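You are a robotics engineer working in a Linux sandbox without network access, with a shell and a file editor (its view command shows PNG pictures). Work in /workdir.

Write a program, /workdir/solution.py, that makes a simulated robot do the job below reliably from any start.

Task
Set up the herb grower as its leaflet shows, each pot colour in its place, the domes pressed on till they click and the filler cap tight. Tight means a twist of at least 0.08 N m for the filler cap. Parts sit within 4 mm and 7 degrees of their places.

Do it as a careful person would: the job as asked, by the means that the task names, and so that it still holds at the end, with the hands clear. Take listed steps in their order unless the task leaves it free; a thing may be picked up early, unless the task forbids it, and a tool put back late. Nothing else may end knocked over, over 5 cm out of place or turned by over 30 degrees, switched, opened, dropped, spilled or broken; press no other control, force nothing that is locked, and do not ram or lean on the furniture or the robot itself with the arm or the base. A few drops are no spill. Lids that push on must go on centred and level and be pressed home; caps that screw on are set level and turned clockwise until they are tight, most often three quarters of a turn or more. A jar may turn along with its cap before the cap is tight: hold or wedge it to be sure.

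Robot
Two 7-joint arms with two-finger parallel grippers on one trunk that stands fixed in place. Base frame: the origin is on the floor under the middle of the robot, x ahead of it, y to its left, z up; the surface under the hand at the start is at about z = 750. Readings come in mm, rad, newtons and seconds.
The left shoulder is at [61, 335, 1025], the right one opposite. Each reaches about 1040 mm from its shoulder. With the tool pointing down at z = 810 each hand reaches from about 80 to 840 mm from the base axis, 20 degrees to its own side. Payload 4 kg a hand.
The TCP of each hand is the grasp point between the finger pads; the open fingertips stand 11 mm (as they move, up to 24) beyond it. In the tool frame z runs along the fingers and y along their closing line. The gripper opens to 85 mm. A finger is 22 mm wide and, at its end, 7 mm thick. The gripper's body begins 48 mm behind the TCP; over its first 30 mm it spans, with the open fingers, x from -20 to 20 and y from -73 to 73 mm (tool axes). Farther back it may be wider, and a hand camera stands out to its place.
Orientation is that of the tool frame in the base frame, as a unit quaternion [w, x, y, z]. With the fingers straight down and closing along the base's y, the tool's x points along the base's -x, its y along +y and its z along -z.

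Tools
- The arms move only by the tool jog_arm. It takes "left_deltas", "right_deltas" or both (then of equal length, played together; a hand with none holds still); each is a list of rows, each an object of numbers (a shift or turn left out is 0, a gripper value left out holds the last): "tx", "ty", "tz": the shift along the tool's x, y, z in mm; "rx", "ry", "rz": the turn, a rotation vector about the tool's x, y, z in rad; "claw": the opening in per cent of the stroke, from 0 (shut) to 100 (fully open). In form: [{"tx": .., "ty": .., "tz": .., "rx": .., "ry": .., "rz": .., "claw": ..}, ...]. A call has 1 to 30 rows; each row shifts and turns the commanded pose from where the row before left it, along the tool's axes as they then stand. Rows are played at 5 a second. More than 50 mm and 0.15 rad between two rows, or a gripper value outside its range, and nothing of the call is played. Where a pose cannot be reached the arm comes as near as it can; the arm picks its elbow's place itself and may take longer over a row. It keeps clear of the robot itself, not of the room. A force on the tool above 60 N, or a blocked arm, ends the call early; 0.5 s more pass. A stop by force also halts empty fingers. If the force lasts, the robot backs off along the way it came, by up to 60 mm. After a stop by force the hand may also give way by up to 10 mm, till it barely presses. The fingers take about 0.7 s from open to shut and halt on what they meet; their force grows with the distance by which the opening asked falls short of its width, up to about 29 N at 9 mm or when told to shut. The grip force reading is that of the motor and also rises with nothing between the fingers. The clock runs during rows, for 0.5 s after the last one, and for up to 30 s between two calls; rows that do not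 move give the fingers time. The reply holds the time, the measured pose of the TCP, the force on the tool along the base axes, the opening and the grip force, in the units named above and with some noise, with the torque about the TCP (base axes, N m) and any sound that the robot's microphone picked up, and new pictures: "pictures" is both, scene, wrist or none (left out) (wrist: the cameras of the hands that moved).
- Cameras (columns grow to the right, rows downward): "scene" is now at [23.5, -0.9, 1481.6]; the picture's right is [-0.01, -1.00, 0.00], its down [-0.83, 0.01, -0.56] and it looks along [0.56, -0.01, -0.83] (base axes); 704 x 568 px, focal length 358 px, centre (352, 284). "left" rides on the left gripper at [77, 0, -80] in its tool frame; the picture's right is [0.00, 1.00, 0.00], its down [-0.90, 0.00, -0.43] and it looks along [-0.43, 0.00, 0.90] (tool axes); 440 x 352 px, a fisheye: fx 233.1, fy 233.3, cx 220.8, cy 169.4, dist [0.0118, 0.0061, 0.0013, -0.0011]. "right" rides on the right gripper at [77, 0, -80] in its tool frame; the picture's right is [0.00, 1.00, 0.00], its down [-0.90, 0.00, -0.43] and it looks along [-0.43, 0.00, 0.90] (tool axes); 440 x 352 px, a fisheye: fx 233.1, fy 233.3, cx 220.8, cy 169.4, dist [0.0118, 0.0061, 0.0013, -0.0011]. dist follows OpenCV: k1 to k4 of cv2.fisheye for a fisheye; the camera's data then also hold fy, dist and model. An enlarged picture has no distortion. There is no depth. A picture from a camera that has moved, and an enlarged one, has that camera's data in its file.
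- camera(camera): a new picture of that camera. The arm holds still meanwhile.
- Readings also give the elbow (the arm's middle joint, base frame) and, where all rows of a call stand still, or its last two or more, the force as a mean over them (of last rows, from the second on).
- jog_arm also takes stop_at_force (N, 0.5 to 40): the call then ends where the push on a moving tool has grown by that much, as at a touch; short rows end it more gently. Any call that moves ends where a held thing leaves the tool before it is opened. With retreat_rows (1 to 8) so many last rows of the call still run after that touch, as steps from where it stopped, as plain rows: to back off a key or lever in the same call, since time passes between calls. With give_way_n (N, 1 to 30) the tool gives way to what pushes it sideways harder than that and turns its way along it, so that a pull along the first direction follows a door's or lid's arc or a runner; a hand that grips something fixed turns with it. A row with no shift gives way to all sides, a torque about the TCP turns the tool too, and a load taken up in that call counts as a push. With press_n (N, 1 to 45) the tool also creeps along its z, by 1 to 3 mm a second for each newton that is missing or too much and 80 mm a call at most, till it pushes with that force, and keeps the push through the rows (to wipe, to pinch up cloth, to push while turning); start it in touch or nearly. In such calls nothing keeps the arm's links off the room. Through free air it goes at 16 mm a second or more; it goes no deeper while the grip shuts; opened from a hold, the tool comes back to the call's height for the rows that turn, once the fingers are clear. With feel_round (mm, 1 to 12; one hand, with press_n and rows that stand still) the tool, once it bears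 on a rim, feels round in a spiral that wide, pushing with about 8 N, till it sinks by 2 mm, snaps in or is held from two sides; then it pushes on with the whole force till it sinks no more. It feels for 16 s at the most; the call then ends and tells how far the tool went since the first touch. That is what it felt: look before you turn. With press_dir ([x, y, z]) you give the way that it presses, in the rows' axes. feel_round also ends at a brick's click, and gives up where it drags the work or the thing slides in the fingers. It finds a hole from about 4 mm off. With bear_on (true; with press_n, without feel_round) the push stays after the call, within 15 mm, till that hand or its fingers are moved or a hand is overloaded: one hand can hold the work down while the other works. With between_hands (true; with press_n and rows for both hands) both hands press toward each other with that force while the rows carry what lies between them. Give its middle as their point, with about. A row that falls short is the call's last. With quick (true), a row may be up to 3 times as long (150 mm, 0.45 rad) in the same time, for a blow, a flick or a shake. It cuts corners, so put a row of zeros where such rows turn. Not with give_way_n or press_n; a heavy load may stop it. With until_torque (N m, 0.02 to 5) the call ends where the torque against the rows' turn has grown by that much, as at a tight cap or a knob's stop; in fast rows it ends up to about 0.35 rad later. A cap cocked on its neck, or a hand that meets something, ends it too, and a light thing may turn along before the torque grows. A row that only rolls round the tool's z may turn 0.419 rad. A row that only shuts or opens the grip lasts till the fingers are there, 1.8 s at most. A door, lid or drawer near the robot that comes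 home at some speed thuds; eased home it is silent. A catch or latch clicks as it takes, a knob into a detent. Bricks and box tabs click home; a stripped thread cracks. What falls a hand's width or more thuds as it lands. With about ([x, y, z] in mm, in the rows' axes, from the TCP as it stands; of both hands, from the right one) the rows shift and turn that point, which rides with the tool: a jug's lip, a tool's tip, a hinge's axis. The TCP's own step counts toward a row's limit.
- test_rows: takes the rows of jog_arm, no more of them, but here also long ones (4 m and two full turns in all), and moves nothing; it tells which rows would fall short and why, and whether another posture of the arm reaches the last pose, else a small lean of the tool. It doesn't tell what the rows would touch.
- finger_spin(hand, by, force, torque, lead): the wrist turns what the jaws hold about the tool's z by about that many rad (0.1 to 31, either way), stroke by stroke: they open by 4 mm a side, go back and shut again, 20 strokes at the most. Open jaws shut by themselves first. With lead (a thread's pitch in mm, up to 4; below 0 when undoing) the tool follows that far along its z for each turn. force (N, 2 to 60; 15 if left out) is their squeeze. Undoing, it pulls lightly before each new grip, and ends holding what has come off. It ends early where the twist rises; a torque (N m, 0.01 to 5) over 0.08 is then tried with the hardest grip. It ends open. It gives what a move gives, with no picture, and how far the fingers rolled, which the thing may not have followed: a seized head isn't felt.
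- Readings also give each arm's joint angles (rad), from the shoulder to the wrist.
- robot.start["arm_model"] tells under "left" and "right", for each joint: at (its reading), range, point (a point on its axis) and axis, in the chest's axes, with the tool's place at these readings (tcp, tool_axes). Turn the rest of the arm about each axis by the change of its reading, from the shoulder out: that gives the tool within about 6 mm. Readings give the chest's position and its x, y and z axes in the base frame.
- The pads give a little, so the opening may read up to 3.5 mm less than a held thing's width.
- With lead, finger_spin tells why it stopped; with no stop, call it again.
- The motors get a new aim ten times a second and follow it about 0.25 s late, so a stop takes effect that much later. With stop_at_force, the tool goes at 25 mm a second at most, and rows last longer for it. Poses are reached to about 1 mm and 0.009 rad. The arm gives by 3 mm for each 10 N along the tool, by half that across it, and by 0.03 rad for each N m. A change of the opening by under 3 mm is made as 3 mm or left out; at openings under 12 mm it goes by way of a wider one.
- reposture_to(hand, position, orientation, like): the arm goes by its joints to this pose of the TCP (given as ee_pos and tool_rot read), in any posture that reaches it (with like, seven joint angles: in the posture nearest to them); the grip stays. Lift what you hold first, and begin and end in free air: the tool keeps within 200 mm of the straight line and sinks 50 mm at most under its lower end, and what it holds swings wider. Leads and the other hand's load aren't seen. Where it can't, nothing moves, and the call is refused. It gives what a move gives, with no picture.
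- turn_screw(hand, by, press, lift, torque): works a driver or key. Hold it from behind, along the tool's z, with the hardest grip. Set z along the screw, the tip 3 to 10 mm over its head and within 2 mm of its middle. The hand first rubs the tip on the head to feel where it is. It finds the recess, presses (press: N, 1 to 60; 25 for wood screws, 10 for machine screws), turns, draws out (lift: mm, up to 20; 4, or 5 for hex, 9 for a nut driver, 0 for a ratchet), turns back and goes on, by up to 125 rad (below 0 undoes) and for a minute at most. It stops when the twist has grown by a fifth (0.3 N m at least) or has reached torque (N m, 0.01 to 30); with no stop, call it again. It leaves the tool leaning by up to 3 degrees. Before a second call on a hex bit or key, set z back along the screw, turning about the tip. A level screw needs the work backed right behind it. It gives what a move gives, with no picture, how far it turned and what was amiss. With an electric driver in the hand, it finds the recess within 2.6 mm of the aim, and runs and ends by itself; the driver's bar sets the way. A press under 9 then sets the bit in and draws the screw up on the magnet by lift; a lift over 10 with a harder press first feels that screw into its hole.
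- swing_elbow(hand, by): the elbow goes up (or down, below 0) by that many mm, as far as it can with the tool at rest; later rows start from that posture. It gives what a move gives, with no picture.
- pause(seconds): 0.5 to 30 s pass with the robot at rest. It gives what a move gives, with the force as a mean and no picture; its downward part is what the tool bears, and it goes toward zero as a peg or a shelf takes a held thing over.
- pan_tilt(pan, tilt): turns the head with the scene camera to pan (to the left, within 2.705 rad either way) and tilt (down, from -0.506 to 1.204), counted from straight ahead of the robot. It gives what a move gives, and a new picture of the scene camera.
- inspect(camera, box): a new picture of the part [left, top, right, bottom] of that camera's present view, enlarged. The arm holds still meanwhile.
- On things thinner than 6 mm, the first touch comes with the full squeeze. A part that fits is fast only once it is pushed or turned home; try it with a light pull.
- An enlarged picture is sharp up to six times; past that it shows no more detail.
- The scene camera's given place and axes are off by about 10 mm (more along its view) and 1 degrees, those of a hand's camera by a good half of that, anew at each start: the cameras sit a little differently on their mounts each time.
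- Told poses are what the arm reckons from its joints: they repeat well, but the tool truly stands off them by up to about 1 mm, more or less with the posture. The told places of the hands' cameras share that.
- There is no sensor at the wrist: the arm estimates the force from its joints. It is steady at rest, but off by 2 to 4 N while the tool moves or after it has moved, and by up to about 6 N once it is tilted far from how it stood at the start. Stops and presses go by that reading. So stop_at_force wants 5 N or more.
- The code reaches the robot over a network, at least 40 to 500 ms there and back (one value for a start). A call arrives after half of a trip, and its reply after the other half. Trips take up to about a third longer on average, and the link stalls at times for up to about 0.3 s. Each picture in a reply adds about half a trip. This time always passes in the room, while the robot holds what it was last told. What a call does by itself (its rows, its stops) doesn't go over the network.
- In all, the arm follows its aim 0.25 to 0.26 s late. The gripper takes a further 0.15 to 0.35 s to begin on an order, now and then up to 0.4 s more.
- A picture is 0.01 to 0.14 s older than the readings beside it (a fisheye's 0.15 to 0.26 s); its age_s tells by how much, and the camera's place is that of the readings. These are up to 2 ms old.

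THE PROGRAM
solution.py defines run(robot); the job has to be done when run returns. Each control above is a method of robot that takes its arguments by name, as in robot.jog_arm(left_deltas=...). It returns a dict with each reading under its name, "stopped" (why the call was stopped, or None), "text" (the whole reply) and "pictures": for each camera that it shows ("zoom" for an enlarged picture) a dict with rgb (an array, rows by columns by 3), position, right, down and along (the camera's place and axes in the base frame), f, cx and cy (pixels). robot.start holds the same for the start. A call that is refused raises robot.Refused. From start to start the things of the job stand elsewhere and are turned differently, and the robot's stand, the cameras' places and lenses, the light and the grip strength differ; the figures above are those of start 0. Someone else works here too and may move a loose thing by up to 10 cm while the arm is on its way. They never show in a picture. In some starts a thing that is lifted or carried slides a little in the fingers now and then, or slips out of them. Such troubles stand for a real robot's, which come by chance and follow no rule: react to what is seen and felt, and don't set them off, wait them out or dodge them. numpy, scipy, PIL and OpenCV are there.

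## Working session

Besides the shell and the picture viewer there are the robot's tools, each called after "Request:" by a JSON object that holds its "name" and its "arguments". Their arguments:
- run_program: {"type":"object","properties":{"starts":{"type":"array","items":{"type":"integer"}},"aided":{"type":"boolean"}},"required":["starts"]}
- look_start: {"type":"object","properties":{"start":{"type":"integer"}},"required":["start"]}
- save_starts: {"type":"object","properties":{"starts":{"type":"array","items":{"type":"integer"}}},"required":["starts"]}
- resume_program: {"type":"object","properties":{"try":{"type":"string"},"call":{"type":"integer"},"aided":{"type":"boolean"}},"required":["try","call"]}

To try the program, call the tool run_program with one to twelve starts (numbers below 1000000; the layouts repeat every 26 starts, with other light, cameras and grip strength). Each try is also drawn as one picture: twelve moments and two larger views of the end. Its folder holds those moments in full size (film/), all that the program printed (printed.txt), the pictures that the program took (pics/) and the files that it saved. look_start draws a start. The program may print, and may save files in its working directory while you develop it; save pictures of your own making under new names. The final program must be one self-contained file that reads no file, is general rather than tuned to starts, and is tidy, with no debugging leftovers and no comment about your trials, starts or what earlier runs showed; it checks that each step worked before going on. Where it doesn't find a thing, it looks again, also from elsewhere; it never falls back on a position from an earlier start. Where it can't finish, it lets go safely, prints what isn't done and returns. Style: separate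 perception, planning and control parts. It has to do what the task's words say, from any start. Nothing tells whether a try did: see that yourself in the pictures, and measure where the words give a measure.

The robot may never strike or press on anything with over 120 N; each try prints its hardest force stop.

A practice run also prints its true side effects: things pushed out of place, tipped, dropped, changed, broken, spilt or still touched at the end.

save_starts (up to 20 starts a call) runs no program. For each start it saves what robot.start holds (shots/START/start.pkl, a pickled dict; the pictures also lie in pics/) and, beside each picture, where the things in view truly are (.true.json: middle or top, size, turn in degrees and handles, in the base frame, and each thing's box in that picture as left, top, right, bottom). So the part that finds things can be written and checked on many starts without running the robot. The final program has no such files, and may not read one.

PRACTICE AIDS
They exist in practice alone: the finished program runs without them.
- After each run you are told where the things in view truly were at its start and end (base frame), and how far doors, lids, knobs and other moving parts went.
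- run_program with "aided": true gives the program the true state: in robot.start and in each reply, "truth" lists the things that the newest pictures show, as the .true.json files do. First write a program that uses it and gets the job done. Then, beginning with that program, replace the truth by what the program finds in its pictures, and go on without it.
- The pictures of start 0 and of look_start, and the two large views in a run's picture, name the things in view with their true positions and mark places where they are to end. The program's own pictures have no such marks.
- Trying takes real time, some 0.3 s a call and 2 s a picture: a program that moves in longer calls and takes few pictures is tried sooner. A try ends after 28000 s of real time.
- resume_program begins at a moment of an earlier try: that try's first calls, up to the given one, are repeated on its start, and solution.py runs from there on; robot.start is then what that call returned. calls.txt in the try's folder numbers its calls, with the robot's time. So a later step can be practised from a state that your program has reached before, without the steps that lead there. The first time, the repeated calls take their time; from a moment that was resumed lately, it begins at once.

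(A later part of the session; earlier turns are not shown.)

```bash
cd /workdir; cat dev/p0_geometry.py dev/p1_kit.py
```

```text
"""Sets up the herb grower as its leaflet shows.

The parts of this file, in order: geometry, the kit, perception, planning, control, the job.
Lengths are in mm and angles in rad; the base frame has x ahead, y to the left and z up.
"""
import copy
from functools import lru_cache
from itertools import chain

import cv2
import numpy as np
from scipy.spatial import ConvexHull
from scipy.spatial.transform import Rotation

# ======================================================================================
# Geometry
# ======================================================================================

X, Y, Z = np.eye(3)
DEG = np.pi / 180


def turn(vector):
    """The rotation matrix of a rotation vector."""
    return cv2.Rodrigues(np.asarray(vector, float))[0]


def turn_vector(matrix):
    return Rotation.from_matrix(matrix).as_rotvec()


def unit(vector):
    return vector / (np.linalg.norm(vector, axis=-1, keepdims=True) + 1e-12)


def length(vector):
    return float(np.linalg.norm(vector))


def wrap(angle):
    return (angle + np.pi) % (2 * np.pi) - np.pi


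def ramp(value, low, high):
    """0 at `low`, 1 at `high` and beyond; `high` may be the smaller one."""
    return np.clip((value - low) / (high - low), 0, 1)


def bearing(vector):
    return float(np.arctan2(vector[1], vector[0]))


def angle_between(a, b):
    return float(np.arctan2(length(np.cross(a, b)), a @ b))


def turn_onto(a, b):
    """The least rotation that takes direction a to direction b."""
    return turn(unit(np.cross(a, b)) * angle_between(a, b))


class Pose:
    """A rigid transform; `@` chains poses and calling it moves points."""

    def __init__(self, p=(0, 0, 0), R=np.eye(3)):
        self.p = np.array(p, float)
        self.R = np.array(R, float)

    def __matmul__(self, other):
        return Pose(self.R @ other.p + self.p, self.R @ other.R)

    def __call__(self, points):
        return np.asarray(points, float) @ self.R.T + self.p

    def inverse(self):
        return Pose(-self.R.T @ self.p, self.R.T)

    def shifted(self, by):
        return Pose(self.p + by, self.R)

    def moved(self, twist, pivot):
        """Shifted by twist[:3] and turned by twist[3:] about the point `pivot`."""
        R = turn(twist[3:])
        return Pose(R @ (self.p - pivot) + pivot + twist[:3], R @ self.R)


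def flat_pose(x, y, z, yaw=0.0):
    return Pose((x, y, z), turn(Z * yaw))


def box(xs, ys, zs):
    """The corners of a box."""
    return np.array([(x, y, z) for x in xs for y in ys for z in zs], float)


def plate(xs, ys, z):
    return box(xs, ys, (z,))


def lathe(profile, at=(0, 0), sides=48):
    """The vertices of a round convex solid from its (radius, height) pairs."""
    a = np.arange(sides) * 2 * np.pi / sides
    return np.vstack([np.c_[at[0] + r * np.cos(a), at[1] + r * np.sin(a), np.full(sides, float(z))]
                      for r, z in profile])


def faces(solid):
    """The planes (outward normal, offset) that bound a convex solid."""
    return np.unique(ConvexHull(solid).equations.round(5), axis=0)


def skin(solids, spacing):
    """Points all over the surface of some convex solids."""
    points = []
    for solid in solids:
        for corners in solid[ConvexHull(solid).simplices]:
            n = int(np.ceil(1.5 * np.linalg.norm(corners - np.roll(corners, 1, 0), axis=1).max() / spacing))
            points.append(np.array([(i, j, n - i - j) for i in range(n + 1) for j in range(n + 1 - i)]) @ corners / n)
    points = np.vstack(list(solids) + points)
    return points[np.unique(np.round(points / spacing), axis=0, return_index=True)[1]]


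# ======================================================================================
# The kit: the shapes of its parts, and their places as the leaflet shows them
# ======================================================================================

TABLE = 750.0


class Grip:
    """Where a part may be held, in the part's own frame."""

    def __init__(self, point, width, depth, axis=None, firm=True):
        self.point = np.array(point, float)     # midway between the pads
        self.width = width
        self.depth = depth                      # how far below the point the fingers reach
        self.axis = axis                        # the closing line; None for any line across a round part
        self.firm = firm                        # whether the part can be pushed home by it


class Kind:
    """A kind of part. Its frame has z up and the origin under the part as it stands when mounted."""

    def __init__(self, name, colour, solids, count=1, marks=None, holes=(), rings=(), grips=(), spare_grips=(),
                 rests=None, is_round=False, shading=None, alike=(), crown=None):
        self.name, self.colour, self.count = name, colour, count
        self.solids = solids                    # convex pieces that make up its body
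        self.marks = marks or solids            # convex pieces whose outline shows in pictures
        self.holes = holes                      # pairs of the upper and lower edge of each hole
        self.rings = rings                      # circles round it that show from close by
        self.crown = crown                      # the piece that alone has its colour while it stands upright
        self.grips = grips
        self.spare_grips = spare_grips          # for a part that lies where the usual ones don't get at it
        self.is_round = is_round
        self.shading = shading                  # its marks' edges: +1 lighter, -1 darker, 0 either, None by colour
        self.rests = rests or [np.eye(3)]       # the attitudes in which it can lie, the likeliest first
        self.points = np.vstack(solids)
        self.middle = (self.points.min(0) + self.points.max(0)) / 2
        self.size = float(np.ptp(self.points, axis=0).max())
        self.height = float(np.ptp(self.points[:, 2]))
        self.faces = [faces(solid) for solid in solids]
        self.skin = skin(solids, 8)
        if is_round:
            alike = [Z * yaw for yaw in np.arange(15, 360, 15) * DEG]
        self.held = self.seated = self          # the features to know it by in the hand, and in its seat
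        self.symmetries = [Pose()] + [Pose().moved(np.r_[0, 0, 0, vector], self.middle) for vector in alike]

    def patches(self, pose):
        """The convex pieces that show in its colour when it is in this pose, in the base frame."""
        return [pose(piece) for piece in ([self.crown] if self.crown is not None and pose.R[2, 2] > 0.9 else self.marks)]

    def showing(self, marks=(), holes=(), rings=(), shading=0, colour=None):
        """This kind with other features to know it by."""
        kind = copy.copy(self)
        kind.marks, kind.holes, kind.rings, kind.shading = list(marks), holes, rings, shading
        kind.colour = colour or self.colour
        return kind

    def squeezed(self, line, share):
        """This round kind as it looks while a grip along a line leaves it a share of its width."""
        across = np.cross(line, Z)
        squeeze = np.eye(3) + (1 - share) * (0.1 * np.outer(across, across) - np.outer(line, line))
        return self.showing([mark @ squeeze for mark in self.marks], rings=[ring @ squeeze for ring in self.rings],
                            shading=self.shading)


def lying(rise):
    """The attitude of a round part on its side, its top end raised by this angle."""
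    return turn(Y * (np.pi / 2 - rise))


POT_SHOULDER, POT_STEP, POT_TOP, POT_FLOOR = 39.5, 43.8, 51.0, 3.3


def pot_kind(colour, count):
    solids = [lathe([(13, 0), (18, POT_SHOULDER)]), lathe([(22.3, POT_SHOULDER), (22.3, 50), (21.3, POT_TOP)])]
    return Kind(colour + ' pot', colour, solids, count, grips=[Grip((0, 0, 45.5), 44.6, 10.5)],
                spare_grips=[Grip((0, 0, 47), 44.6, 6), Grip((0, 0, 9), 28.3, 7), Grip((0, 0, 25.5), POT_TOP, 17, Z)],
                rests=[np.eye(3), lying(12.7 * DEG), turn(Y * np.pi)], is_round=True)


POTS = {'green': pot_kind('green', 2), 'yellow': pot_kind('yellow', 2), 'purple': pot_kind('purple', 1)}
PLUG = Kind('plug', 'brown', [lathe([(9.8, 0), (12.5, 54)])], 5, grips=[Grip((0, 0, 48), 24.5, 11)],
            spare_grips=[Grip((0, 0, 30), 22.9, 9), Grip((0, 0, 11), 21, 9), Grip((0, 0, 28), 56, 9, Z)],
            rests=[np.eye(3), lying(2.9 * DEG)], is_round=True)
DOME_CROWN = [(19, 31), (17, 34), (11, 36.3), (0, 37)]
DOME = Kind('dome', 'clear', [lathe([(18.6, 0), (19, 1)] + DOME_CROWN)], 5, crown=lathe(DOME_CROWN),
            rings=[lathe([(19, z)]) for z in (9.4, 11.3, 30.3)],
            grips=[Grip((0, 0, 19), 38, 8.5)], spare_grips=[Grip((0, 0, 18.5), 37, 17, Z)],
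            rests=[np.eye(3), lying(0)], is_round=True)
CAP = Kind('filler cap', 'orange', [lathe([(15, 0), (15, 14)])], grips=[Grip((0, 0, 8), 30, 4.5)], is_round=True)
CAP_PITCH, CAP_TORQUE = 2.8, 0.16
FLOAT_COLLAR = 50.0
FLOAT_HEAD = [lathe([(10.5, FLOAT_COLLAR), (10.5, 53.3)]), lathe([(7.5, 53.3), (7.5, 78), (5.5, 80)])]
FLOAT = Kind('level float', 'red', [lathe([(6, 0), (6, FLOAT_COLLAR)])] + FLOAT_HEAD, marks=FLOAT_HEAD,
             grips=[Grip((0, 0, 67), 15, 11)], spare_grips=[Grip((0, 0, 28), 12, 5)],
             rests=[np.eye(3), lying(5 * DEG)], is_round=True)
POLE_LENGTH = 190.0
POLE = Kind('lamp pole', 'grey', [box((-6, 6), (-10, 10), (0, POLE_LENGTH))], shading=+1, rests=[lying(0)],
            marks=[box((-6,), (-10, 10), (0, POLE_LENGTH))], alike=np.eye(3) * np.pi,
            grips=[Grip((0, 0, 150), 20, 5, Y), Grip((0, 0, 40), 20, 5, Y),
                   Grip((0, 0, 95), 20, 5, Y, firm=False)])
LAMP_SOCKET = 30.0
LAMP_BLOCKS = [((-111.5, -56.8), (-84.7, 84.7), (0, 8)), ((-99.5, -10.3), (-8.8, 8.8), (8, 25)),
               ((-10.3, 10.3), (-14.2, 14.2), (2, 31.8))]
LAMP = Kind('lamp', 'grey', [box(*block) for block in LAMP_BLOCKS], shading=+1,
            marks=[plate(xs, ys, zs[1]) for xs, ys, zs in LAMP_BLOCKS],
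            grips=[Grip((0, 0, 20), 28.4, 13, Y), Grip((-66, 0, 18), 17.6, 8.5, Y, firm=False),
                   Grip((-84, 30, 4), 54.7, 3, X, firm=False), Grip((-84, -30, 4), 54.7, 3, X, firm=False)])

# The deck's frame is the tank's but for its height: x runs to the back, where the socket is, and y to the left.
DECK_LIP, DECK_TOP, NECK_TOP = 8.0, 12.5, 25.5
POT_PLACES = [('green', (34.5, 75)), ('purple', (34.5, 0)), ('yellow', (34.5, -75)),
              ('yellow', (-32, 40)), ('green', (-32, -40))]
FLOAT_PLACE, CAP_PLACE = (-44, 96), (-44, -95.5)
DECK_HOLES = [(18.3, place) for _, place in POT_PLACES] + [(6.8, FLOAT_PLACE)]
DECK_PLATE = box((-75, 75), (-120, 120), (DECK_LIP, DECK_TOP))
DECK = Kind('pot deck', 'dark', [DECK_PLATE, box((-71, 71), (-116, 116), (0, DECK_LIP)),
                                 box((-35, -5), (-5, 5), (DECK_TOP, 31)),
                                 lathe([(11, DECK_TOP), (11, NECK_TOP)], CAP_PLACE)], shading=-1,
            marks=[DECK_PLATE], grips=[Grip((-20, 0, 23), 10, 8.5, Y)],
            holes=[(lathe([(r, DECK_TOP)], at), lathe([(r, DECK_LIP)], at)) for r, at in DECK_HOLES])
TANK_RIM, SOCKET_X, SOCKET_FLOOR = 69.5, 84.7, 29.7
TANK = Kind('tank', 'grey', [box((-75, 75), (-120, 120), (0, TANK_RIM)), box((75, 94), (-13.6, 13.6), (0, TANK_RIM))],
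            marks=[plate((-75, 75), (-120, 120), TANK_RIM), plate((75.4, 94), (-13.6, 13.6), TANK_RIM)], shading=+1,
            holes=[(plate((-71.5, 71.5), (-116.5, 116.5), TANK_RIM),) * 2,
                   (plate((SOCKET_X - 6.4, SOCKET_X + 6.4), (-10.3, 10.3), TANK_RIM),) * 2])
RACK_PLATE = 5.0
RACK = Kind('rack', 'dark', [box((-21.5, 21.5), (-142, 142), (0, RACK_PLATE))] +
            [lathe([(14, RACK_PLATE), (14, 18)], (0, y), 12) for y in (122, 72, 22, -28, -78)] +
            [lathe([(10, RACK_PLATE), (10, 25)], (0, -126), 12)],
            marks=[box((-21.5, 21.5), (-142, 142), (0, RACK_PLATE))], shading=-1)

DECK.seated = DECK.showing([box((-75.2, 75.2), (-120.2, 120.2), (DECK_LIP, DECK_TOP))], shading=-1)
DECK.held = DECK.showing(DECK.seated.marks, DECK.holes, shading=-1)
PLUG.seated = PLUG.showing([lathe([(12.5, 54)])], shading=None, colour='peat')
FLOAT.held = FLOAT.seated = FLOAT.showing(FLOAT.solids)
POLE.held = POLE.showing([box((-6, 6), (-9.75, 9.75), (0, POLE_LENGTH))])
POLE.seated = POLE.showing(POLE.solids + [plate((-6, 6), (-10, 10), POLE_LENGTH)])
LAMP.held = LAMP.seated = LAMP.showing(LAMP.marks)

KINDS = [RACK, DECK, LAMP, POLE, *POTS.values(), PLUG, CAP, FLOAT, DOME]


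class Thing:
    """One part, where it is believed to be."""

    def __init__(self, kind, pose, score=1.0):
        self.kind, self.pose, self.score = kind, pose, score

    @property
    def middle(self):
        return self.pose(self.kind.middle)

    @property
    def upright(self):
        return self.pose.R[2, 2] > 0.95

    @property
    def bottom(self):
        return self.pose(self.kind.points)[:, 2].min()

    @property
    def top(self):
        return self.pose(self.kind.points)[:, 2].max()

    def solids(self):
        return [self.pose(solid) for solid in self.kind.solids]

    def depth_of(self, points):
        """How deep each point lies inside this part; below zero outside it."""
        local = self.pose.inverse()(points)
        return np.max([-(local @ planes[:, :3].T + planes[:, 3]).max(-1) for planes in self.kind.faces], axis=0)

    def hides(self, eye, points):
        """Which points lie behind this part as seen from `eye`."""
        hidden = np.zeros(len(points), bool)
        inverse = self.pose.inverse()
        eye, rays = inverse(eye), (points - eye) @ self.pose.R
        for planes in self.kind.faces:
            outside, rate = planes[:, :3] @ eye + planes[:, 3] - 0.3, rays @ planes[:, :3].T
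            crossing = -outside / np.where(rate == 0, 1e-9, rate)
            enters, leaves = np.where(rate < 0, crossing, 0).max(1), np.where(rate >= 0, crossing, 0.995).min(1)
            hidden |= enters < leaves
        return hidden


def solids_of(things):
    return [solid for thing in things for solid in thing.solids()]


def resting(kind, attitude, yaw, xy, floor):
    """The pose of a part that rests on a level floor with its middle over xy."""
    R = turn(Z * yaw) @ attitude
    middle = R @ kind.middle
    return Pose((xy[0] - middle[0], xy[1] - middle[1], floor - (kind.points @ R[2]).min()), R)


class Seat:
    """Where a part is to go: its pose on the part in another seat, and how it goes in."""

    def __init__(self, kind, base, offset, mouth=None, entry=0.0, drop=0.0, push=0.0, thread=0.0):
        self.kind, self.base, self.offset = kind, base, offset
        self.mouth = mouth                      # the features of the carrier to aim by
        self.entry = entry                      # how far above its seat the part can first touch something
        self.drop = drop                        # from how far above its seat it may be left to slide home
        self.push = push                        # the force that it is pressed home with
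        self.thread = thread                    # how much of the way it has to be screwed
        self.part = None                        # the part in it, once that is mounted

    @property
    def carrier(self):
        return self.base and self.base.part

    @property
    def pose(self):
        return self.carrier.pose @ self.offset if self.base else self.offset


def leaflet():
    """The seats of the grower in the order of the leaflet's steps; the first is the tank's."""
    *pot_holes, float_hole = (DECK.showing(holes=[hole]) for hole in DECK.holes)
    bore = lathe([(8.4, NECK_TOP)], CAP_PLACE)
    neck = DECK.showing([lathe([(10.9, NECK_TOP)], CAP_PLACE)], [(bore, bore)])
    socket = TANK.showing([DECK.seated.marks[0] + Z * (TANK_RIM - DECK_LIP), TANK.marks[1]], TANK.holes[1:])
    pole_top = POLE.showing(POLE.seated.marks[1:])

    tank = Seat(TANK, None, Pose())
    deck = Seat(DECK, tank, Pose((0, 0, TANK_RIM - DECK_LIP)), TANK, DECK_LIP)
    pots = [Seat(POTS[colour], deck, Pose((*place, DECK_TOP - POT_SHOULDER)), hole, POT_SHOULDER, drop=14)
            for (colour, place), hole in zip(POT_PLACES, pot_holes)]
    rims = [pot.kind.showing(pot.kind.marks[1:], shading=None) for pot in pots]
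    plugs = [Seat(PLUG, pot, Pose((0, 0, POT_FLOOR)), rim, POT_TOP - POT_FLOOR, drop=22) for pot, rim in zip(pots, rims)]
    domes = [Seat(DOME, pot, Pose((0, 0, POT_STEP)), rim, 16, push=28) for pot, rim in zip(pots, rims)]
    cap = Seat(CAP, deck, Pose((*CAP_PLACE, NECK_TOP - 11)), neck, 11, push=10, thread=5.5)
    level = Seat(FLOAT, deck, Pose((*FLOAT_PLACE, DECK_TOP - FLOAT_COLLAR)), float_hole, FLOAT_COLLAR, drop=14)
    pole = Seat(POLE, tank, Pose((SOCKET_X, 0, SOCKET_FLOOR)), socket, TANK_RIM - SOCKET_FLOOR, push=12)
    lamp = Seat(LAMP, pole, Pose((0, 0, POLE_LENGTH - LAMP_SOCKET)), pole_top, LAMP_SOCKET - 2, push=10)
    return [tank, deck, *pots, *plugs, *domes, cap, level, pole, lamp]


# ---- The hand, in the tool frame -------------------------------------------------------

STROKE = 85.0
CAMERA = Pose((77, 0, -80), np.array([[0, -0.9032, -0.4293], [1, 0, 0], [0, -0.4293, 0.9032]]))
HAND_BODY = [lathe([(36, -76), (46, -135), (47, -310)], sides=16), box((-64, -35), (-22, 22), (-128, -68)),
             box((35, 104), (-17, 17), (-114, -72)), box((35, 84), (-50, 50), (-168, -122))]


def tip_reach(gap):
    """How far the fingertips stand beyond the TCP at this opening; they swing on links."""
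    return float(np.sqrt(57.15 ** 2 - (gap / 2 - 5.2) ** 2) - 32.8)


def finger_solids(gap, tip=None):
    half, tip = gap / 2, tip_reach(gap) if tip is None else tip
    finger = np.vstack([plate((-11, 11), (half, half + 7), tip), plate((-11, 11), (half, half + 13), tip - 36)])
    link = np.vstack([plate((-14, 14), (half, half + 16), tip - 36), plate((-20, 20), (half - 4, half + 31), tip - 50),
                      plate((-20, 20), (0, max(half + 31, 50)), -78)])
    return [finger, finger * (1, -1, 1), link, link * (1, -1, 1), box((-20, 20), (-38, 38), (-78, -48))]


@lru_cache(maxsize=None)
def hand_skin(gap, width):
    """Points on the hand, its body padded, its fingers this far apart and as far out as when they hold that width."""
    solids = finger_solids(gap, tip_reach(width))
    body = [solid + 7 * np.sign(solid - solid.mean(0)) for solid in HAND_BODY]
    return np.vstack([skin(solids[:2], 4), skin(solids[2:], 9), skin(body, 14)])
```

```bash
cd /workdir; sed -n 1,400p dev/p2_perception.py
```

```text
# ======================================================================================
# Perception
# ======================================================================================

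def disc(radius):
    size = 2 * max(1, int(round(radius))) + 1
    return cv2.getStructuringElement(cv2.MORPH_ELLIPSE, (size, size))


def log_colour(rgb):
    """Brightness, red over green and blue over green, as logarithms."""
    value = np.log(cv2.GaussianBlur(rgb.astype(np.float32), (0, 0), 0.8) + 6)
    return np.stack([value.mean(-1), value[..., 0] - value[..., 1], value[..., 2] - value[..., 1]], -1)


def wood_colour(rgb):
    """The log colour of the table top in a wide picture: the reference for that camera's colours."""
    colour = log_colour(rgb).reshape(-1, 3)
    light, red, blue = colour.T
    return np.median(colour[(light > 4.2) & (abs(red - 0.07) < 0.15) & (blue > -0.6) & (blue < -0.13)], axis=0)


def fill(mask, pixels, value=1):
    """Paints the convex hull of some pixels."""
    hull = cv2.convexHull(np.round(np.clip(pixels, -1e4, 1e4) * 16).astype(np.int32))
    cv2.fillConvexPoly(mask, hull, value, cv2.LINE_8, 4)


def sample(image, pixels):
    pixels = pixels.astype(np.float32)
    return cv2.remap(image, pixels[..., 0], pixels[..., 1], cv2.INTER_LINEAR, borderMode=cv2.BORDER_REPLICATE)


class Camera:
    """What has been learnt about one camera: its colour cast and how it sits off its told place."""

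    def __init__(self, name, rgb):
        self.name = name
        self.wood = wood_colour(rgb)
        self.mount = np.zeros(6)


class View:
    """A picture without distortion, with the place that it was taken from."""

    def __init__(self, picture, camera, fingers):
        u, _, v = np.linalg.svd(np.array([picture['right'], picture['down'], picture['along']]).T)
        self.told = Pose(picture['position'], u @ v)
        self.camera = camera
        self.f = picture['f']
        self.centre = np.array([picture['cx'], picture['cy']]) - 0.5
        self.rgb = cv2.GaussianBlur(picture['rgb'].astype(np.float32), (0, 0), 0.6)
        self.colour = log_colour(picture['rgb']) - camera.wood
        self.shape = self.rgb.shape[:2]
        self.grain = float(np.median(np.linalg.norm(np.gradient(self.rgb, axis=1), axis=-1)))
        self.fingers = fingers                  # solids of the hand that stand in the view
        self._likeness = {}

    @property
    def blind(self):
        return self.cover(self.fingers, self.f / 90)

    def eye(self, mount=None):
        mount = self.camera.mount if mount is None else mount
        return self.told @ Pose(mount[:3], turn(mount[3:]))

    def project(self, points, mount=None):
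        local = self.eye(mount).inverse()(points)
        return local[..., :2] / np.maximum(local[..., 2:], 5) * self.f + self.centre

    def unproject(self, pixel, z):
        eye = self.eye()
        ray = eye.R @ np.r_[(np.asarray(pixel) - self.centre) / self.f, 1]
        return eye.p + ray * (z - eye.p[2]) / min(ray[2], -1e-3)

    def scale(self, point):
        """Pixels per mm at a point."""
        return self.f / max(20.0, self.eye().inverse()(point)[2])

    @property
    def table_scale(self):
        return self.scale(self.unproject(np.array(self.shape[::-1]) / 2, TABLE + 25))

    def holds(self, pixels, margin=0):
        return np.all((pixels >= margin) & (pixels <= np.array(self.shape[::-1]) - 1 - margin), axis=-1)

    def cover(self, solids, grow=0):
        """The mask of the pixels that some solids cover."""
        mask = np.zeros(self.shape, np.uint8)
        for solid in solids:
            fill(mask, self.project(solid))
        return (cv2.dilate(mask, disc(grow)) if grow else mask) > 0

    def shows(self, points, covers=()):
        """Which points are in the picture, behind neither the fingers nor any of some things."""
        eye, pixels = self.eye(), self.project(points)
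        shown = self.holds(pixels, 4) & (eye.inverse()(points)[:, 2] > 20)
        shown[shown] = ~self.blind[tuple(np.round(pixels[shown]).astype(int).T[::-1])]
        for cover in covers:
            rays = unit(points[shown] - eye.p)
            if np.any(np.linalg.norm(np.cross(rays, cover.middle - eye.p), axis=1) < 0.8 * cover.kind.size):
                shown[shown] = ~cover.hides(eye.p, points[shown])
        return shown

    def likeness(self, colour):
        """For each pixel, from 0 to 1, how much it looks like this colour."""
        if colour not in self._likeness:
            self._likeness[colour] = self._compute_likeness(colour).astype(np.float32)
        return self._likeness[colour]

    def _compute_likeness(self, colour):
        light, red, blue = np.moveaxis(self.colour, -1, 0)
        plain = ramp(red, 0.1, 0.05) * ramp(red, -0.3, -0.2) * ramp(blue, 0.55, 0.42)
        if colour == 'green':
            return ramp(red, -0.18, -0.32) * ramp(blue, 0.35, 0.2)
        if colour == 'yellow':
            return ramp(blue, -0.2, -0.4) * ramp(red, -0.15, -0.05) * ramp(red, 0.42, 0.3)
        if colour == 'purple':
            return ramp(blue, 0.45, 0.65) * ramp(red, 0.02, 0.14)
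        if colour == 'orange':
            in_glare = ramp(light, -0.45, -0.3) * ramp(red, 0.22, 0.32) * ramp(blue, -0.4, -0.3) * ramp(blue, 0.05, -0.05)
            return np.maximum(in_glare, ramp(red, 0.28, 0.42) * ramp(blue + 0.4 * red, 0.02, -0.1))
        if colour == 'red':
            return ramp(red, 0.35, 0.6) * ramp(blue + 0.4 * red, -0.05, 0.1) * ramp(blue, 0.55, 0.4)
        if colour == 'peat':
            return (ramp(red, 0.04, 0.09) * ramp(red, 0.45, 0.33) * ramp(light, -0.05, -0.25)
                    * ramp(blue, -0.42, -0.28) * ramp(blue, 0.3, 0.18))
        if colour == 'brown':
            peat = self.likeness('peat')
            sprout = np.maximum(ramp(red + blue, -0.08, -0.16), ramp(light, -0.6, -0.75) * ramp(blue, 0.1, 0.05))
            near_peat = cv2.dilate(cv2.erode(peat, disc(1)), disc(7 * self.table_scale))
            return np.maximum(peat, sprout * ramp(red, 0.14, 0.1) * near_peat)
        if colour == 'dark':
            return plain * ramp(blue, 0.08, 0.16) * ramp(light, -0.25, -0.45)
        if colour == 'grey':
            return plain * ramp(blue, 0.11, 0.18) * ramp(light, -0.5, -0.3)
        if colour == 'wood':
            return (ramp(red, -0.13, -0.08) * ramp(red, 0.4, 0.3) * ramp(light + ramp(red, 0.1, 0.2), -0.75, -0.6)
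                    * ramp(blue, -0.3, -0.2) * ramp(blue - 0.1 * ramp(light, -0.1, 0.1) - 0.3 * np.maximum(red, 0), 0.08, 0.05))
        return plain * ramp(light, -0.7, -0.45) * ramp(self._narrow(blue), 0.04, 0.12)

    def _narrow(self, channel):
        """What stands out of a channel over no more than a dome's width: not glare, nor large grey things."""
        radius = 26 * self.table_scale
        step = max(1, int(radius / 8))
        small = cv2.resize(np.maximum(channel, -0.02), None, fx=1 / step, fy=1 / step, interpolation=cv2.INTER_AREA)
        broad = cv2.morphologyEx(small, cv2.MORPH_OPEN, disc(radius / step))
        return channel - cv2.resize(broad, self.shape[::-1])


# ---- Fitting a shape to the edges in pictures ----------------------------------------------

def contour(view, pose, solid, spacing=4.0):
    """Points of a convex solid along its outline in a view, with the outward directions in the picture."""
    pixels = view.project(pose(solid))
    order = cv2.convexHull(pixels.astype(np.float32), returnPoints=False)[:, 0]
    start, end = order, np.roll(order, -1)
    sides = pixels[end] - pixels[start]
    lengths = np.linalg.norm(sides, axis=1) + 1e-9
    ends = np.cumsum(lengths)
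    along = np.linspace(0, ends[-1], int(np.clip(ends[-1] / spacing, 16, 240)), endpoint=False)
    side = np.searchsorted(ends, along, 'right')
    share = 1 - (ends[side] - along) / lengths[side]
    points = solid[start[side]] + share[:, None] * (solid[end[side]] - solid[start[side]])
    normals = unit(sides[side][:, ::-1] * (1, -1))
    normals *= np.sign(np.sum(normals * (view.project(pose(points)) - pixels[order].mean(0)), axis=1))[:, None]
    return points, normals


def depth_inside(pixels, corners):
    """How many pixels deep some pixels lie inside the convex hull of the corners."""
    hull = cv2.convexHull(corners.astype(np.float32))
    return np.array([cv2.pointPolygonTest(hull, (float(u), float(v)), True) for u, v in pixels])


def outline(view, kind, pose):
    """The points of a part that make edges from a view's standpoint, with their outward directions."""
    found = []
    for index, mark in enumerate(kind.marks):
        points, normals = contour(view, pose, mark)
        pixels = view.project(pose(points))
        flat = np.ptp(mark[:, 2]) == 0
        covers = kind.solids[index + 1:len(kind.marks)] if flat else kind.marks[:index] + kind.marks[index + 1:]
        keep = np.ones(len(points), bool)
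        for cover in covers:
            keep &= depth_inside(pixels, view.project(pose(cover))) < -1
        found.append((points[keep], normals[keep]))
    for upper, lower in kind.holes:
        for edge, other in [(upper, lower)] if upper is lower else [(upper, lower), (lower, upper)]:
            points, normals = contour(view, pose, edge)
            keep = depth_inside(view.project(pose(points)), view.project(pose(other))) > -0.05
            found.append((points[keep], -normals[keep]))
    for ring in kind.rings if view.scale(pose.p) > 3 else ():
        points, normals = contour(view, pose, ring)
        keep = np.sum(points[:, :2] * (pose.inverse()(view.eye().p) - points)[:, :2], axis=1) > 0
        found.append((points[keep], normals[keep]))
    return [np.vstack(column) for column in zip(*found)]


def share_shown(view, thing, covers=()):
    """The share of a part's outline that is in sight in a view."""
    if view.eye().inverse()(thing.middle)[2] < 30 or not view.holds(view.project(thing.middle), -300):
        return 0.0
    return view.shows(thing.pose(outline(view, thing.kind, thing.pose)[0]), covers).mean()


class Edges:
    """The edges found in one view near where a part's outline is expected."""

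    def __init__(self, view, kind, pose, covers, reach):
        self.view = view
        points, normals = outline(view, kind, pose)
        shown = view.shows(pose(points), covers)
        points, normals = points[shown], normals[shown]
        self.expected = len(points)
        if not self.expected:
            self.points, self.normals, self.pixels = points, normals, normals
            return
        pixels = view.project(pose(points))
        span = int(np.ceil(2 * reach))
        steps = np.arange(-span - 5, span + 6) / 2
        lines = pixels[:, None] + normals[:, None] * steps[None, :, None]
        along = normals[:, None, ::-1] * (1.5, -1.5)
        slope = np.gradient(sum(sample(view.rgb, lines + along * side) for side in (-1, 0, 1)) / 3, 0.5, axis=1)
        strength, weight, least = np.linalg.norm(slope, axis=-1) / np.sqrt(3), 1, max(1.8, view.grain)
        if kind.shading:
            strength = np.maximum(0, -kind.shading * slope[..., 2 if kind.shading > 0 else 1])
        elif kind.shading == 0 or kind.rings and view.scale(pose.p) > 3:
            least = max(0.9, view.grain)
        else:
            like = sample(view.likeness(kind.colour), lines)
            weight = (0.1 + np.roll(like, 4, axis=1)) * (1 - 0.8 * np.roll(like, -4, axis=1))
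        peak = (strength >= np.roll(strength, 1, axis=1)) & (strength >= np.roll(strength, -1, axis=1))
        merit = (np.sqrt(strength) * weight * peak * np.exp(-0.5 * (steps / reach) ** 2))[:, 5:-5]
        rows, best = np.arange(len(points)), merit.argmax(1) + 5
        before, at, after = (strength[rows, best + shift] for shift in (-1, 0, 1))
        offset = steps[best] + 0.25 * (before - after) / np.minimum(before - 2 * at + after, -1e-6)
        keep = (merit.max(1) > 0) & (at > least)
        self.points, self.normals = points[keep], normals[keep]
        self.pixels = (pixels + normals * offset[:, None])[keep]

    def misses(self, pose, mount=None):
        """How far, in pixels, the outline at this pose lies off the found edges."""
        return np.sum((self.view.project(pose(self.points), mount) - self.pixels) * self.normals, axis=1)


def robust_solve(misses, start, sigma, tolerance):
    """The parameters that best remove the misses, disregarding outliers, held near zero by their sigmas."""
    x = start.copy()
    for _ in range(4):
        now = misses(x)
        slopes = np.array([(misses(x + step) - now) / 0.01 for step in np.diag(sigma * 0.01)]).T
        weighted = slopes.T * (0.5 / (1 + (now / tolerance) ** 2) ** 2)
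        x -= sigma * np.linalg.solve(weighted @ slopes + np.eye(len(x)), weighted @ now + x / sigma)
    return x


def agreement(edges, poses):
    """The share of the expected outline that has an edge right on it, with the part at its pose for each view."""
    hits = sum(np.sum(abs(e.misses(pose)) < max(1.0, 0.35 * e.view.scale(pose.p))) for e, pose in zip(edges, poses))
    return hits / max(20, sum(e.expected for e in edges))


def fit(views, thing, sigma, reach=5.0, axes=np.eye(3), pivot=None, covers=()):
    """The pose at which a part's outline lies on the edges in some views, and how well it does.

    `sigma` tells how far the part may be off along and about the axes; `covers` are things that may hide it.
    Several close views may each see it up to a millimetre off, since the arm's place is known no better.
    """
    slack = len(views) > 1 and min(view.scale(thing.middle) for view in views) > 1.2
    sigma = np.r_[np.maximum(sigma, 1e-5), np.full(3 * len(views) * slack, 0.3)]
    pivot = thing.middle if pivot is None else pivot

    def posed(x):
        return thing.pose.moved(np.r_[axes @ x[:3], axes @ x[3:6]], pivot)

    def as_seen(x):
        pose = posed(x)
        return [pose.shifted(np.tanh(shift)) for shift in x[6:].reshape(-1, 3)] if slack else [pose] * len(views)

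    def misses(x):
        return np.concatenate([e.misses(pose) for e, pose in zip(edges, as_seen(x))])

    x = np.zeros(len(sigma))
    for share in (1, 0.6, 0.3, 0.15, 0.1):
        reaches = [max(2.0, share * reach * view.scale(thing.middle)) for view in views]
        edges = [Edges(view, thing.kind, pose, covers, r) for view, pose, r in zip(views, as_seen(x), reaches)]
        x = robust_solve(misses, x, sigma, max(reaches) / 2.5)
    return posed(x), agreement(edges, as_seen(x))


class Scanner:
    """Scores poses of a part by how much of its outline they put within about `step` mm of edges in a view."""

    def __init__(self, view, thing, step, covers=()):
        self.view = view
        self.blur = max(1.0, 0.5 * step * view.scale(thing.middle))
        image = np.log(cv2.GaussianBlur(view.rgb, (0, 0), self.blur) + 20)
        across, down = (cv2.Sobel(image, cv2.CV_32F, *order, ksize=1) * self.blur for order in ((1, 0), (0, 1)))
        self.tensor = np.dstack([(across * across).sum(-1), 2 * (across * down).sum(-1), (down * down).sum(-1)])
        self.unknown = (view.blind | view.cover(solids_of(covers), 3)).astype(np.float32)

    def scores(self, thing, twists, pivot, samples=200):
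        """The score of the part as each of some twists about a pivot moves it."""
        points, normals = outline(self.view, thing.kind, thing.pose)
        points, normals = (rows[::len(points) // samples + 1] for rows in (thing.pose(points), normals))
        weights = np.c_[normals[:, 0] ** 2, normals.prod(1), normals[:, 1] ** 2]
        like, aside = self.view.likeness(thing.kind.colour), 2.5 * self.blur * normals
        scores = []
        for batch in np.array_split(twists, len(twists) // 2000 + 1):
            turns = Rotation.from_rotvec(batch[:, 3:]).as_matrix()
            pixels = self.view.project((points - pivot) @ turns.transpose(0, 2, 1) + pivot + batch[:, None, :3])
            tensors = sample(self.tensor, pixels)
            score = (np.sum(tensors * weights, axis=-1) / (tensors[..., 0] + tensors[..., 2] + 0.03 ** 2)) ** 2
            if thing.kind.shading != 0 and not thing.kind.rings:
                score += 0.5 * (sample(like, pixels - aside) - sample(like, pixels + aside))
            scores.append(np.where(self.view.holds(pixels) & (sample(self.unknown, pixels) < 0.5), score, 0.3).mean(1))
        return np.concatenate(scores)


def seek(view, thing, reach, step, yaws=(0.0,), covers=()):
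    """Like `fit`, for a part that may have slid this far on its support and turned by one of some yaws.

    The quality allows for the camera's being a little nearer or farther than it is taken to be.
    """
    shifts = np.arange(-reach, reach + step / 2, step)
    places = box(shifts, shifts, yaws)
    twists = np.c_[places[:, :2], np.zeros((len(places), 3)), places[:, 2]]
    scores = Scanner(view, thing, step, covers).scores(thing, twists, thing.middle)
    scores -= 0.03 * np.linalg.norm(places[:, :2], axis=1) / reach
    near = Thing(thing.kind, thing.pose.moved(twists[scores.argmax()], thing.middle))
    pose, _ = fit([view], near, (2 * step, 2 * step, 0, 0, 0, 0.03 * (len(yaws) > 1)), 2 * step, covers=covers)
    return pose, fit([view], Thing(thing.kind, pose), (1.5, 1.5, 1.5, 0, 0, 0), 2 * step, covers=covers)[1]


def fit_held(view, load, grip, axes, gap, slid=False):
    """The pose of a part between the fingers, and how well it fits.

    The axes are those at the time of the grasp: level across the fingers, along their closing line, and up.
    A part can be off along the first; one that has slid also along the last and about the second.
    The pole is only taken to turn, since a shift would look no different at the one end of it that shows.
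    """
    pivot, kind = load.pose(grip.point), load.kind.held
    if kind.is_round:
        kind = kind.squeezed(load.pose.R.T @ axes[:, 1], min(1, (gap + 0.8) / grip.width))
    thing = Thing(kind, load.pose)
    lever = np.linalg.norm(kind.points - grip.point, axis=1).max()
    play = np.array((0, 0, 15) if load.kind is POLE else (7, 8, 10) if slid else (2, 0, 0))
    for step, counts in ((1.2, play), (0.5, 4 * (play > 0))):
        steps = box(*(np.arange(-count, count + 1) * step for count in counts))
        twists = np.c_[steps[:, :2] @ axes[:, [0, 2]].T, np.outer(steps[:, 2] / lever, axes[:, 1])]
        scores = Scanner(view, thing, step).scores(thing, twists, pivot) - 0.006 * np.linalg.norm(steps, axis=1)
        thing.pose = thing.pose.moved(twists[scores.argmax()], pivot)
    along, up, about = np.where(play > 0, (1, 1, 0.02), (0.08, 0.08, 0.003))
    return fit([view], thing, (along, 0.3, up, 0.004, about, 0.005), 1.0, axes, pivot)


def fit_resting(views, thing, reach=5.0, covers=(), height=0.0):
    """Fits a part that can only slide and turn on its support."""
    spins = 0 if thing.kind.is_round and abs(thing.pose.R[2, 2]) > 0.9 else 0.1
    return fit(views, thing, (reach, reach, height, 0, 0, spins), reach, covers=covers)


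def fit_free(views, thing, covers=()):
    """The likeliest poses of a round part that may stand, lie or lean in any way, by views from several sides."""
    kind, beside = thing.kind, [cover for cover in covers if cover.top > thing.middle[2]]
    scanners = {step: [Scanner(view, thing, step, beside) for view in views] for step in (4, 2)}

    def placed(pose, vector, step, count):
        """The best score and pose of the part once it is turned by a vector of its own frame and shifted about."""
        guess = Thing(kind, pose @ Pose().moved(np.r_[0, 0, 0, vector], kind.middle))
        shifts = box(*[np.arange(-count, count + 1) * step] * 3)
        scores = sum(scanner.scores(guess, np.c_[shifts, 0 * shifts], guess.middle, 50) for scanner in scanners[step])
        return scores.max(), guess.pose.shifted(shifts[scores.argmax()])

    tilts = [tilt * turn(Z * yaw) @ Y for tilt in np.arange(0, 181, 22.5) * DEG
             for yaw in np.linspace(0, 2 * np.pi, max(1, round(16 * np.sin(tilt))), endpoint=False)]
    coarse = sorted((placed(Pose(thing.middle - kind.middle), tilt, 4, 4) for tilt in tilts), key=lambda way: -way[0])
    poses = []
    for pose in [placed(pose, flip, 4, 1)[1] for _, pose in coarse[:5] for flip in (0 * Y, np.pi * Y)]:
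        _, pose = max((placed(pose, tilt, 2, 3) for tilt in plate(*[(-0.17, 0, 0.17)] * 2, 0)), key=lambda way: way[0])
        for reach in (4.0, 3.0):
            pose, _ = fit(views, Thing(kind, pose), (3, 3, 3, 0.15, 0.15, 0.15), reach, covers=covers)
        poses.append(pose)
    return poses


# ---- Finding parts by colour and silhouette ------------------------------------------------

class Finder:
    """Matches the silhouettes of one kind of part to the patches of its colour in one view."""

    def __init__(self, view, kind, floor, covers):
        self.view, self.kind, self.floor = view, kind, floor
        scale = view.table_scale
        self.shrink = min(1.0, (100 if kind.size > 100 else 36) / (kind.size * scale))
        self.scale = scale * self.shrink
        self.border = int(kind.size * self.scale) + 8
```

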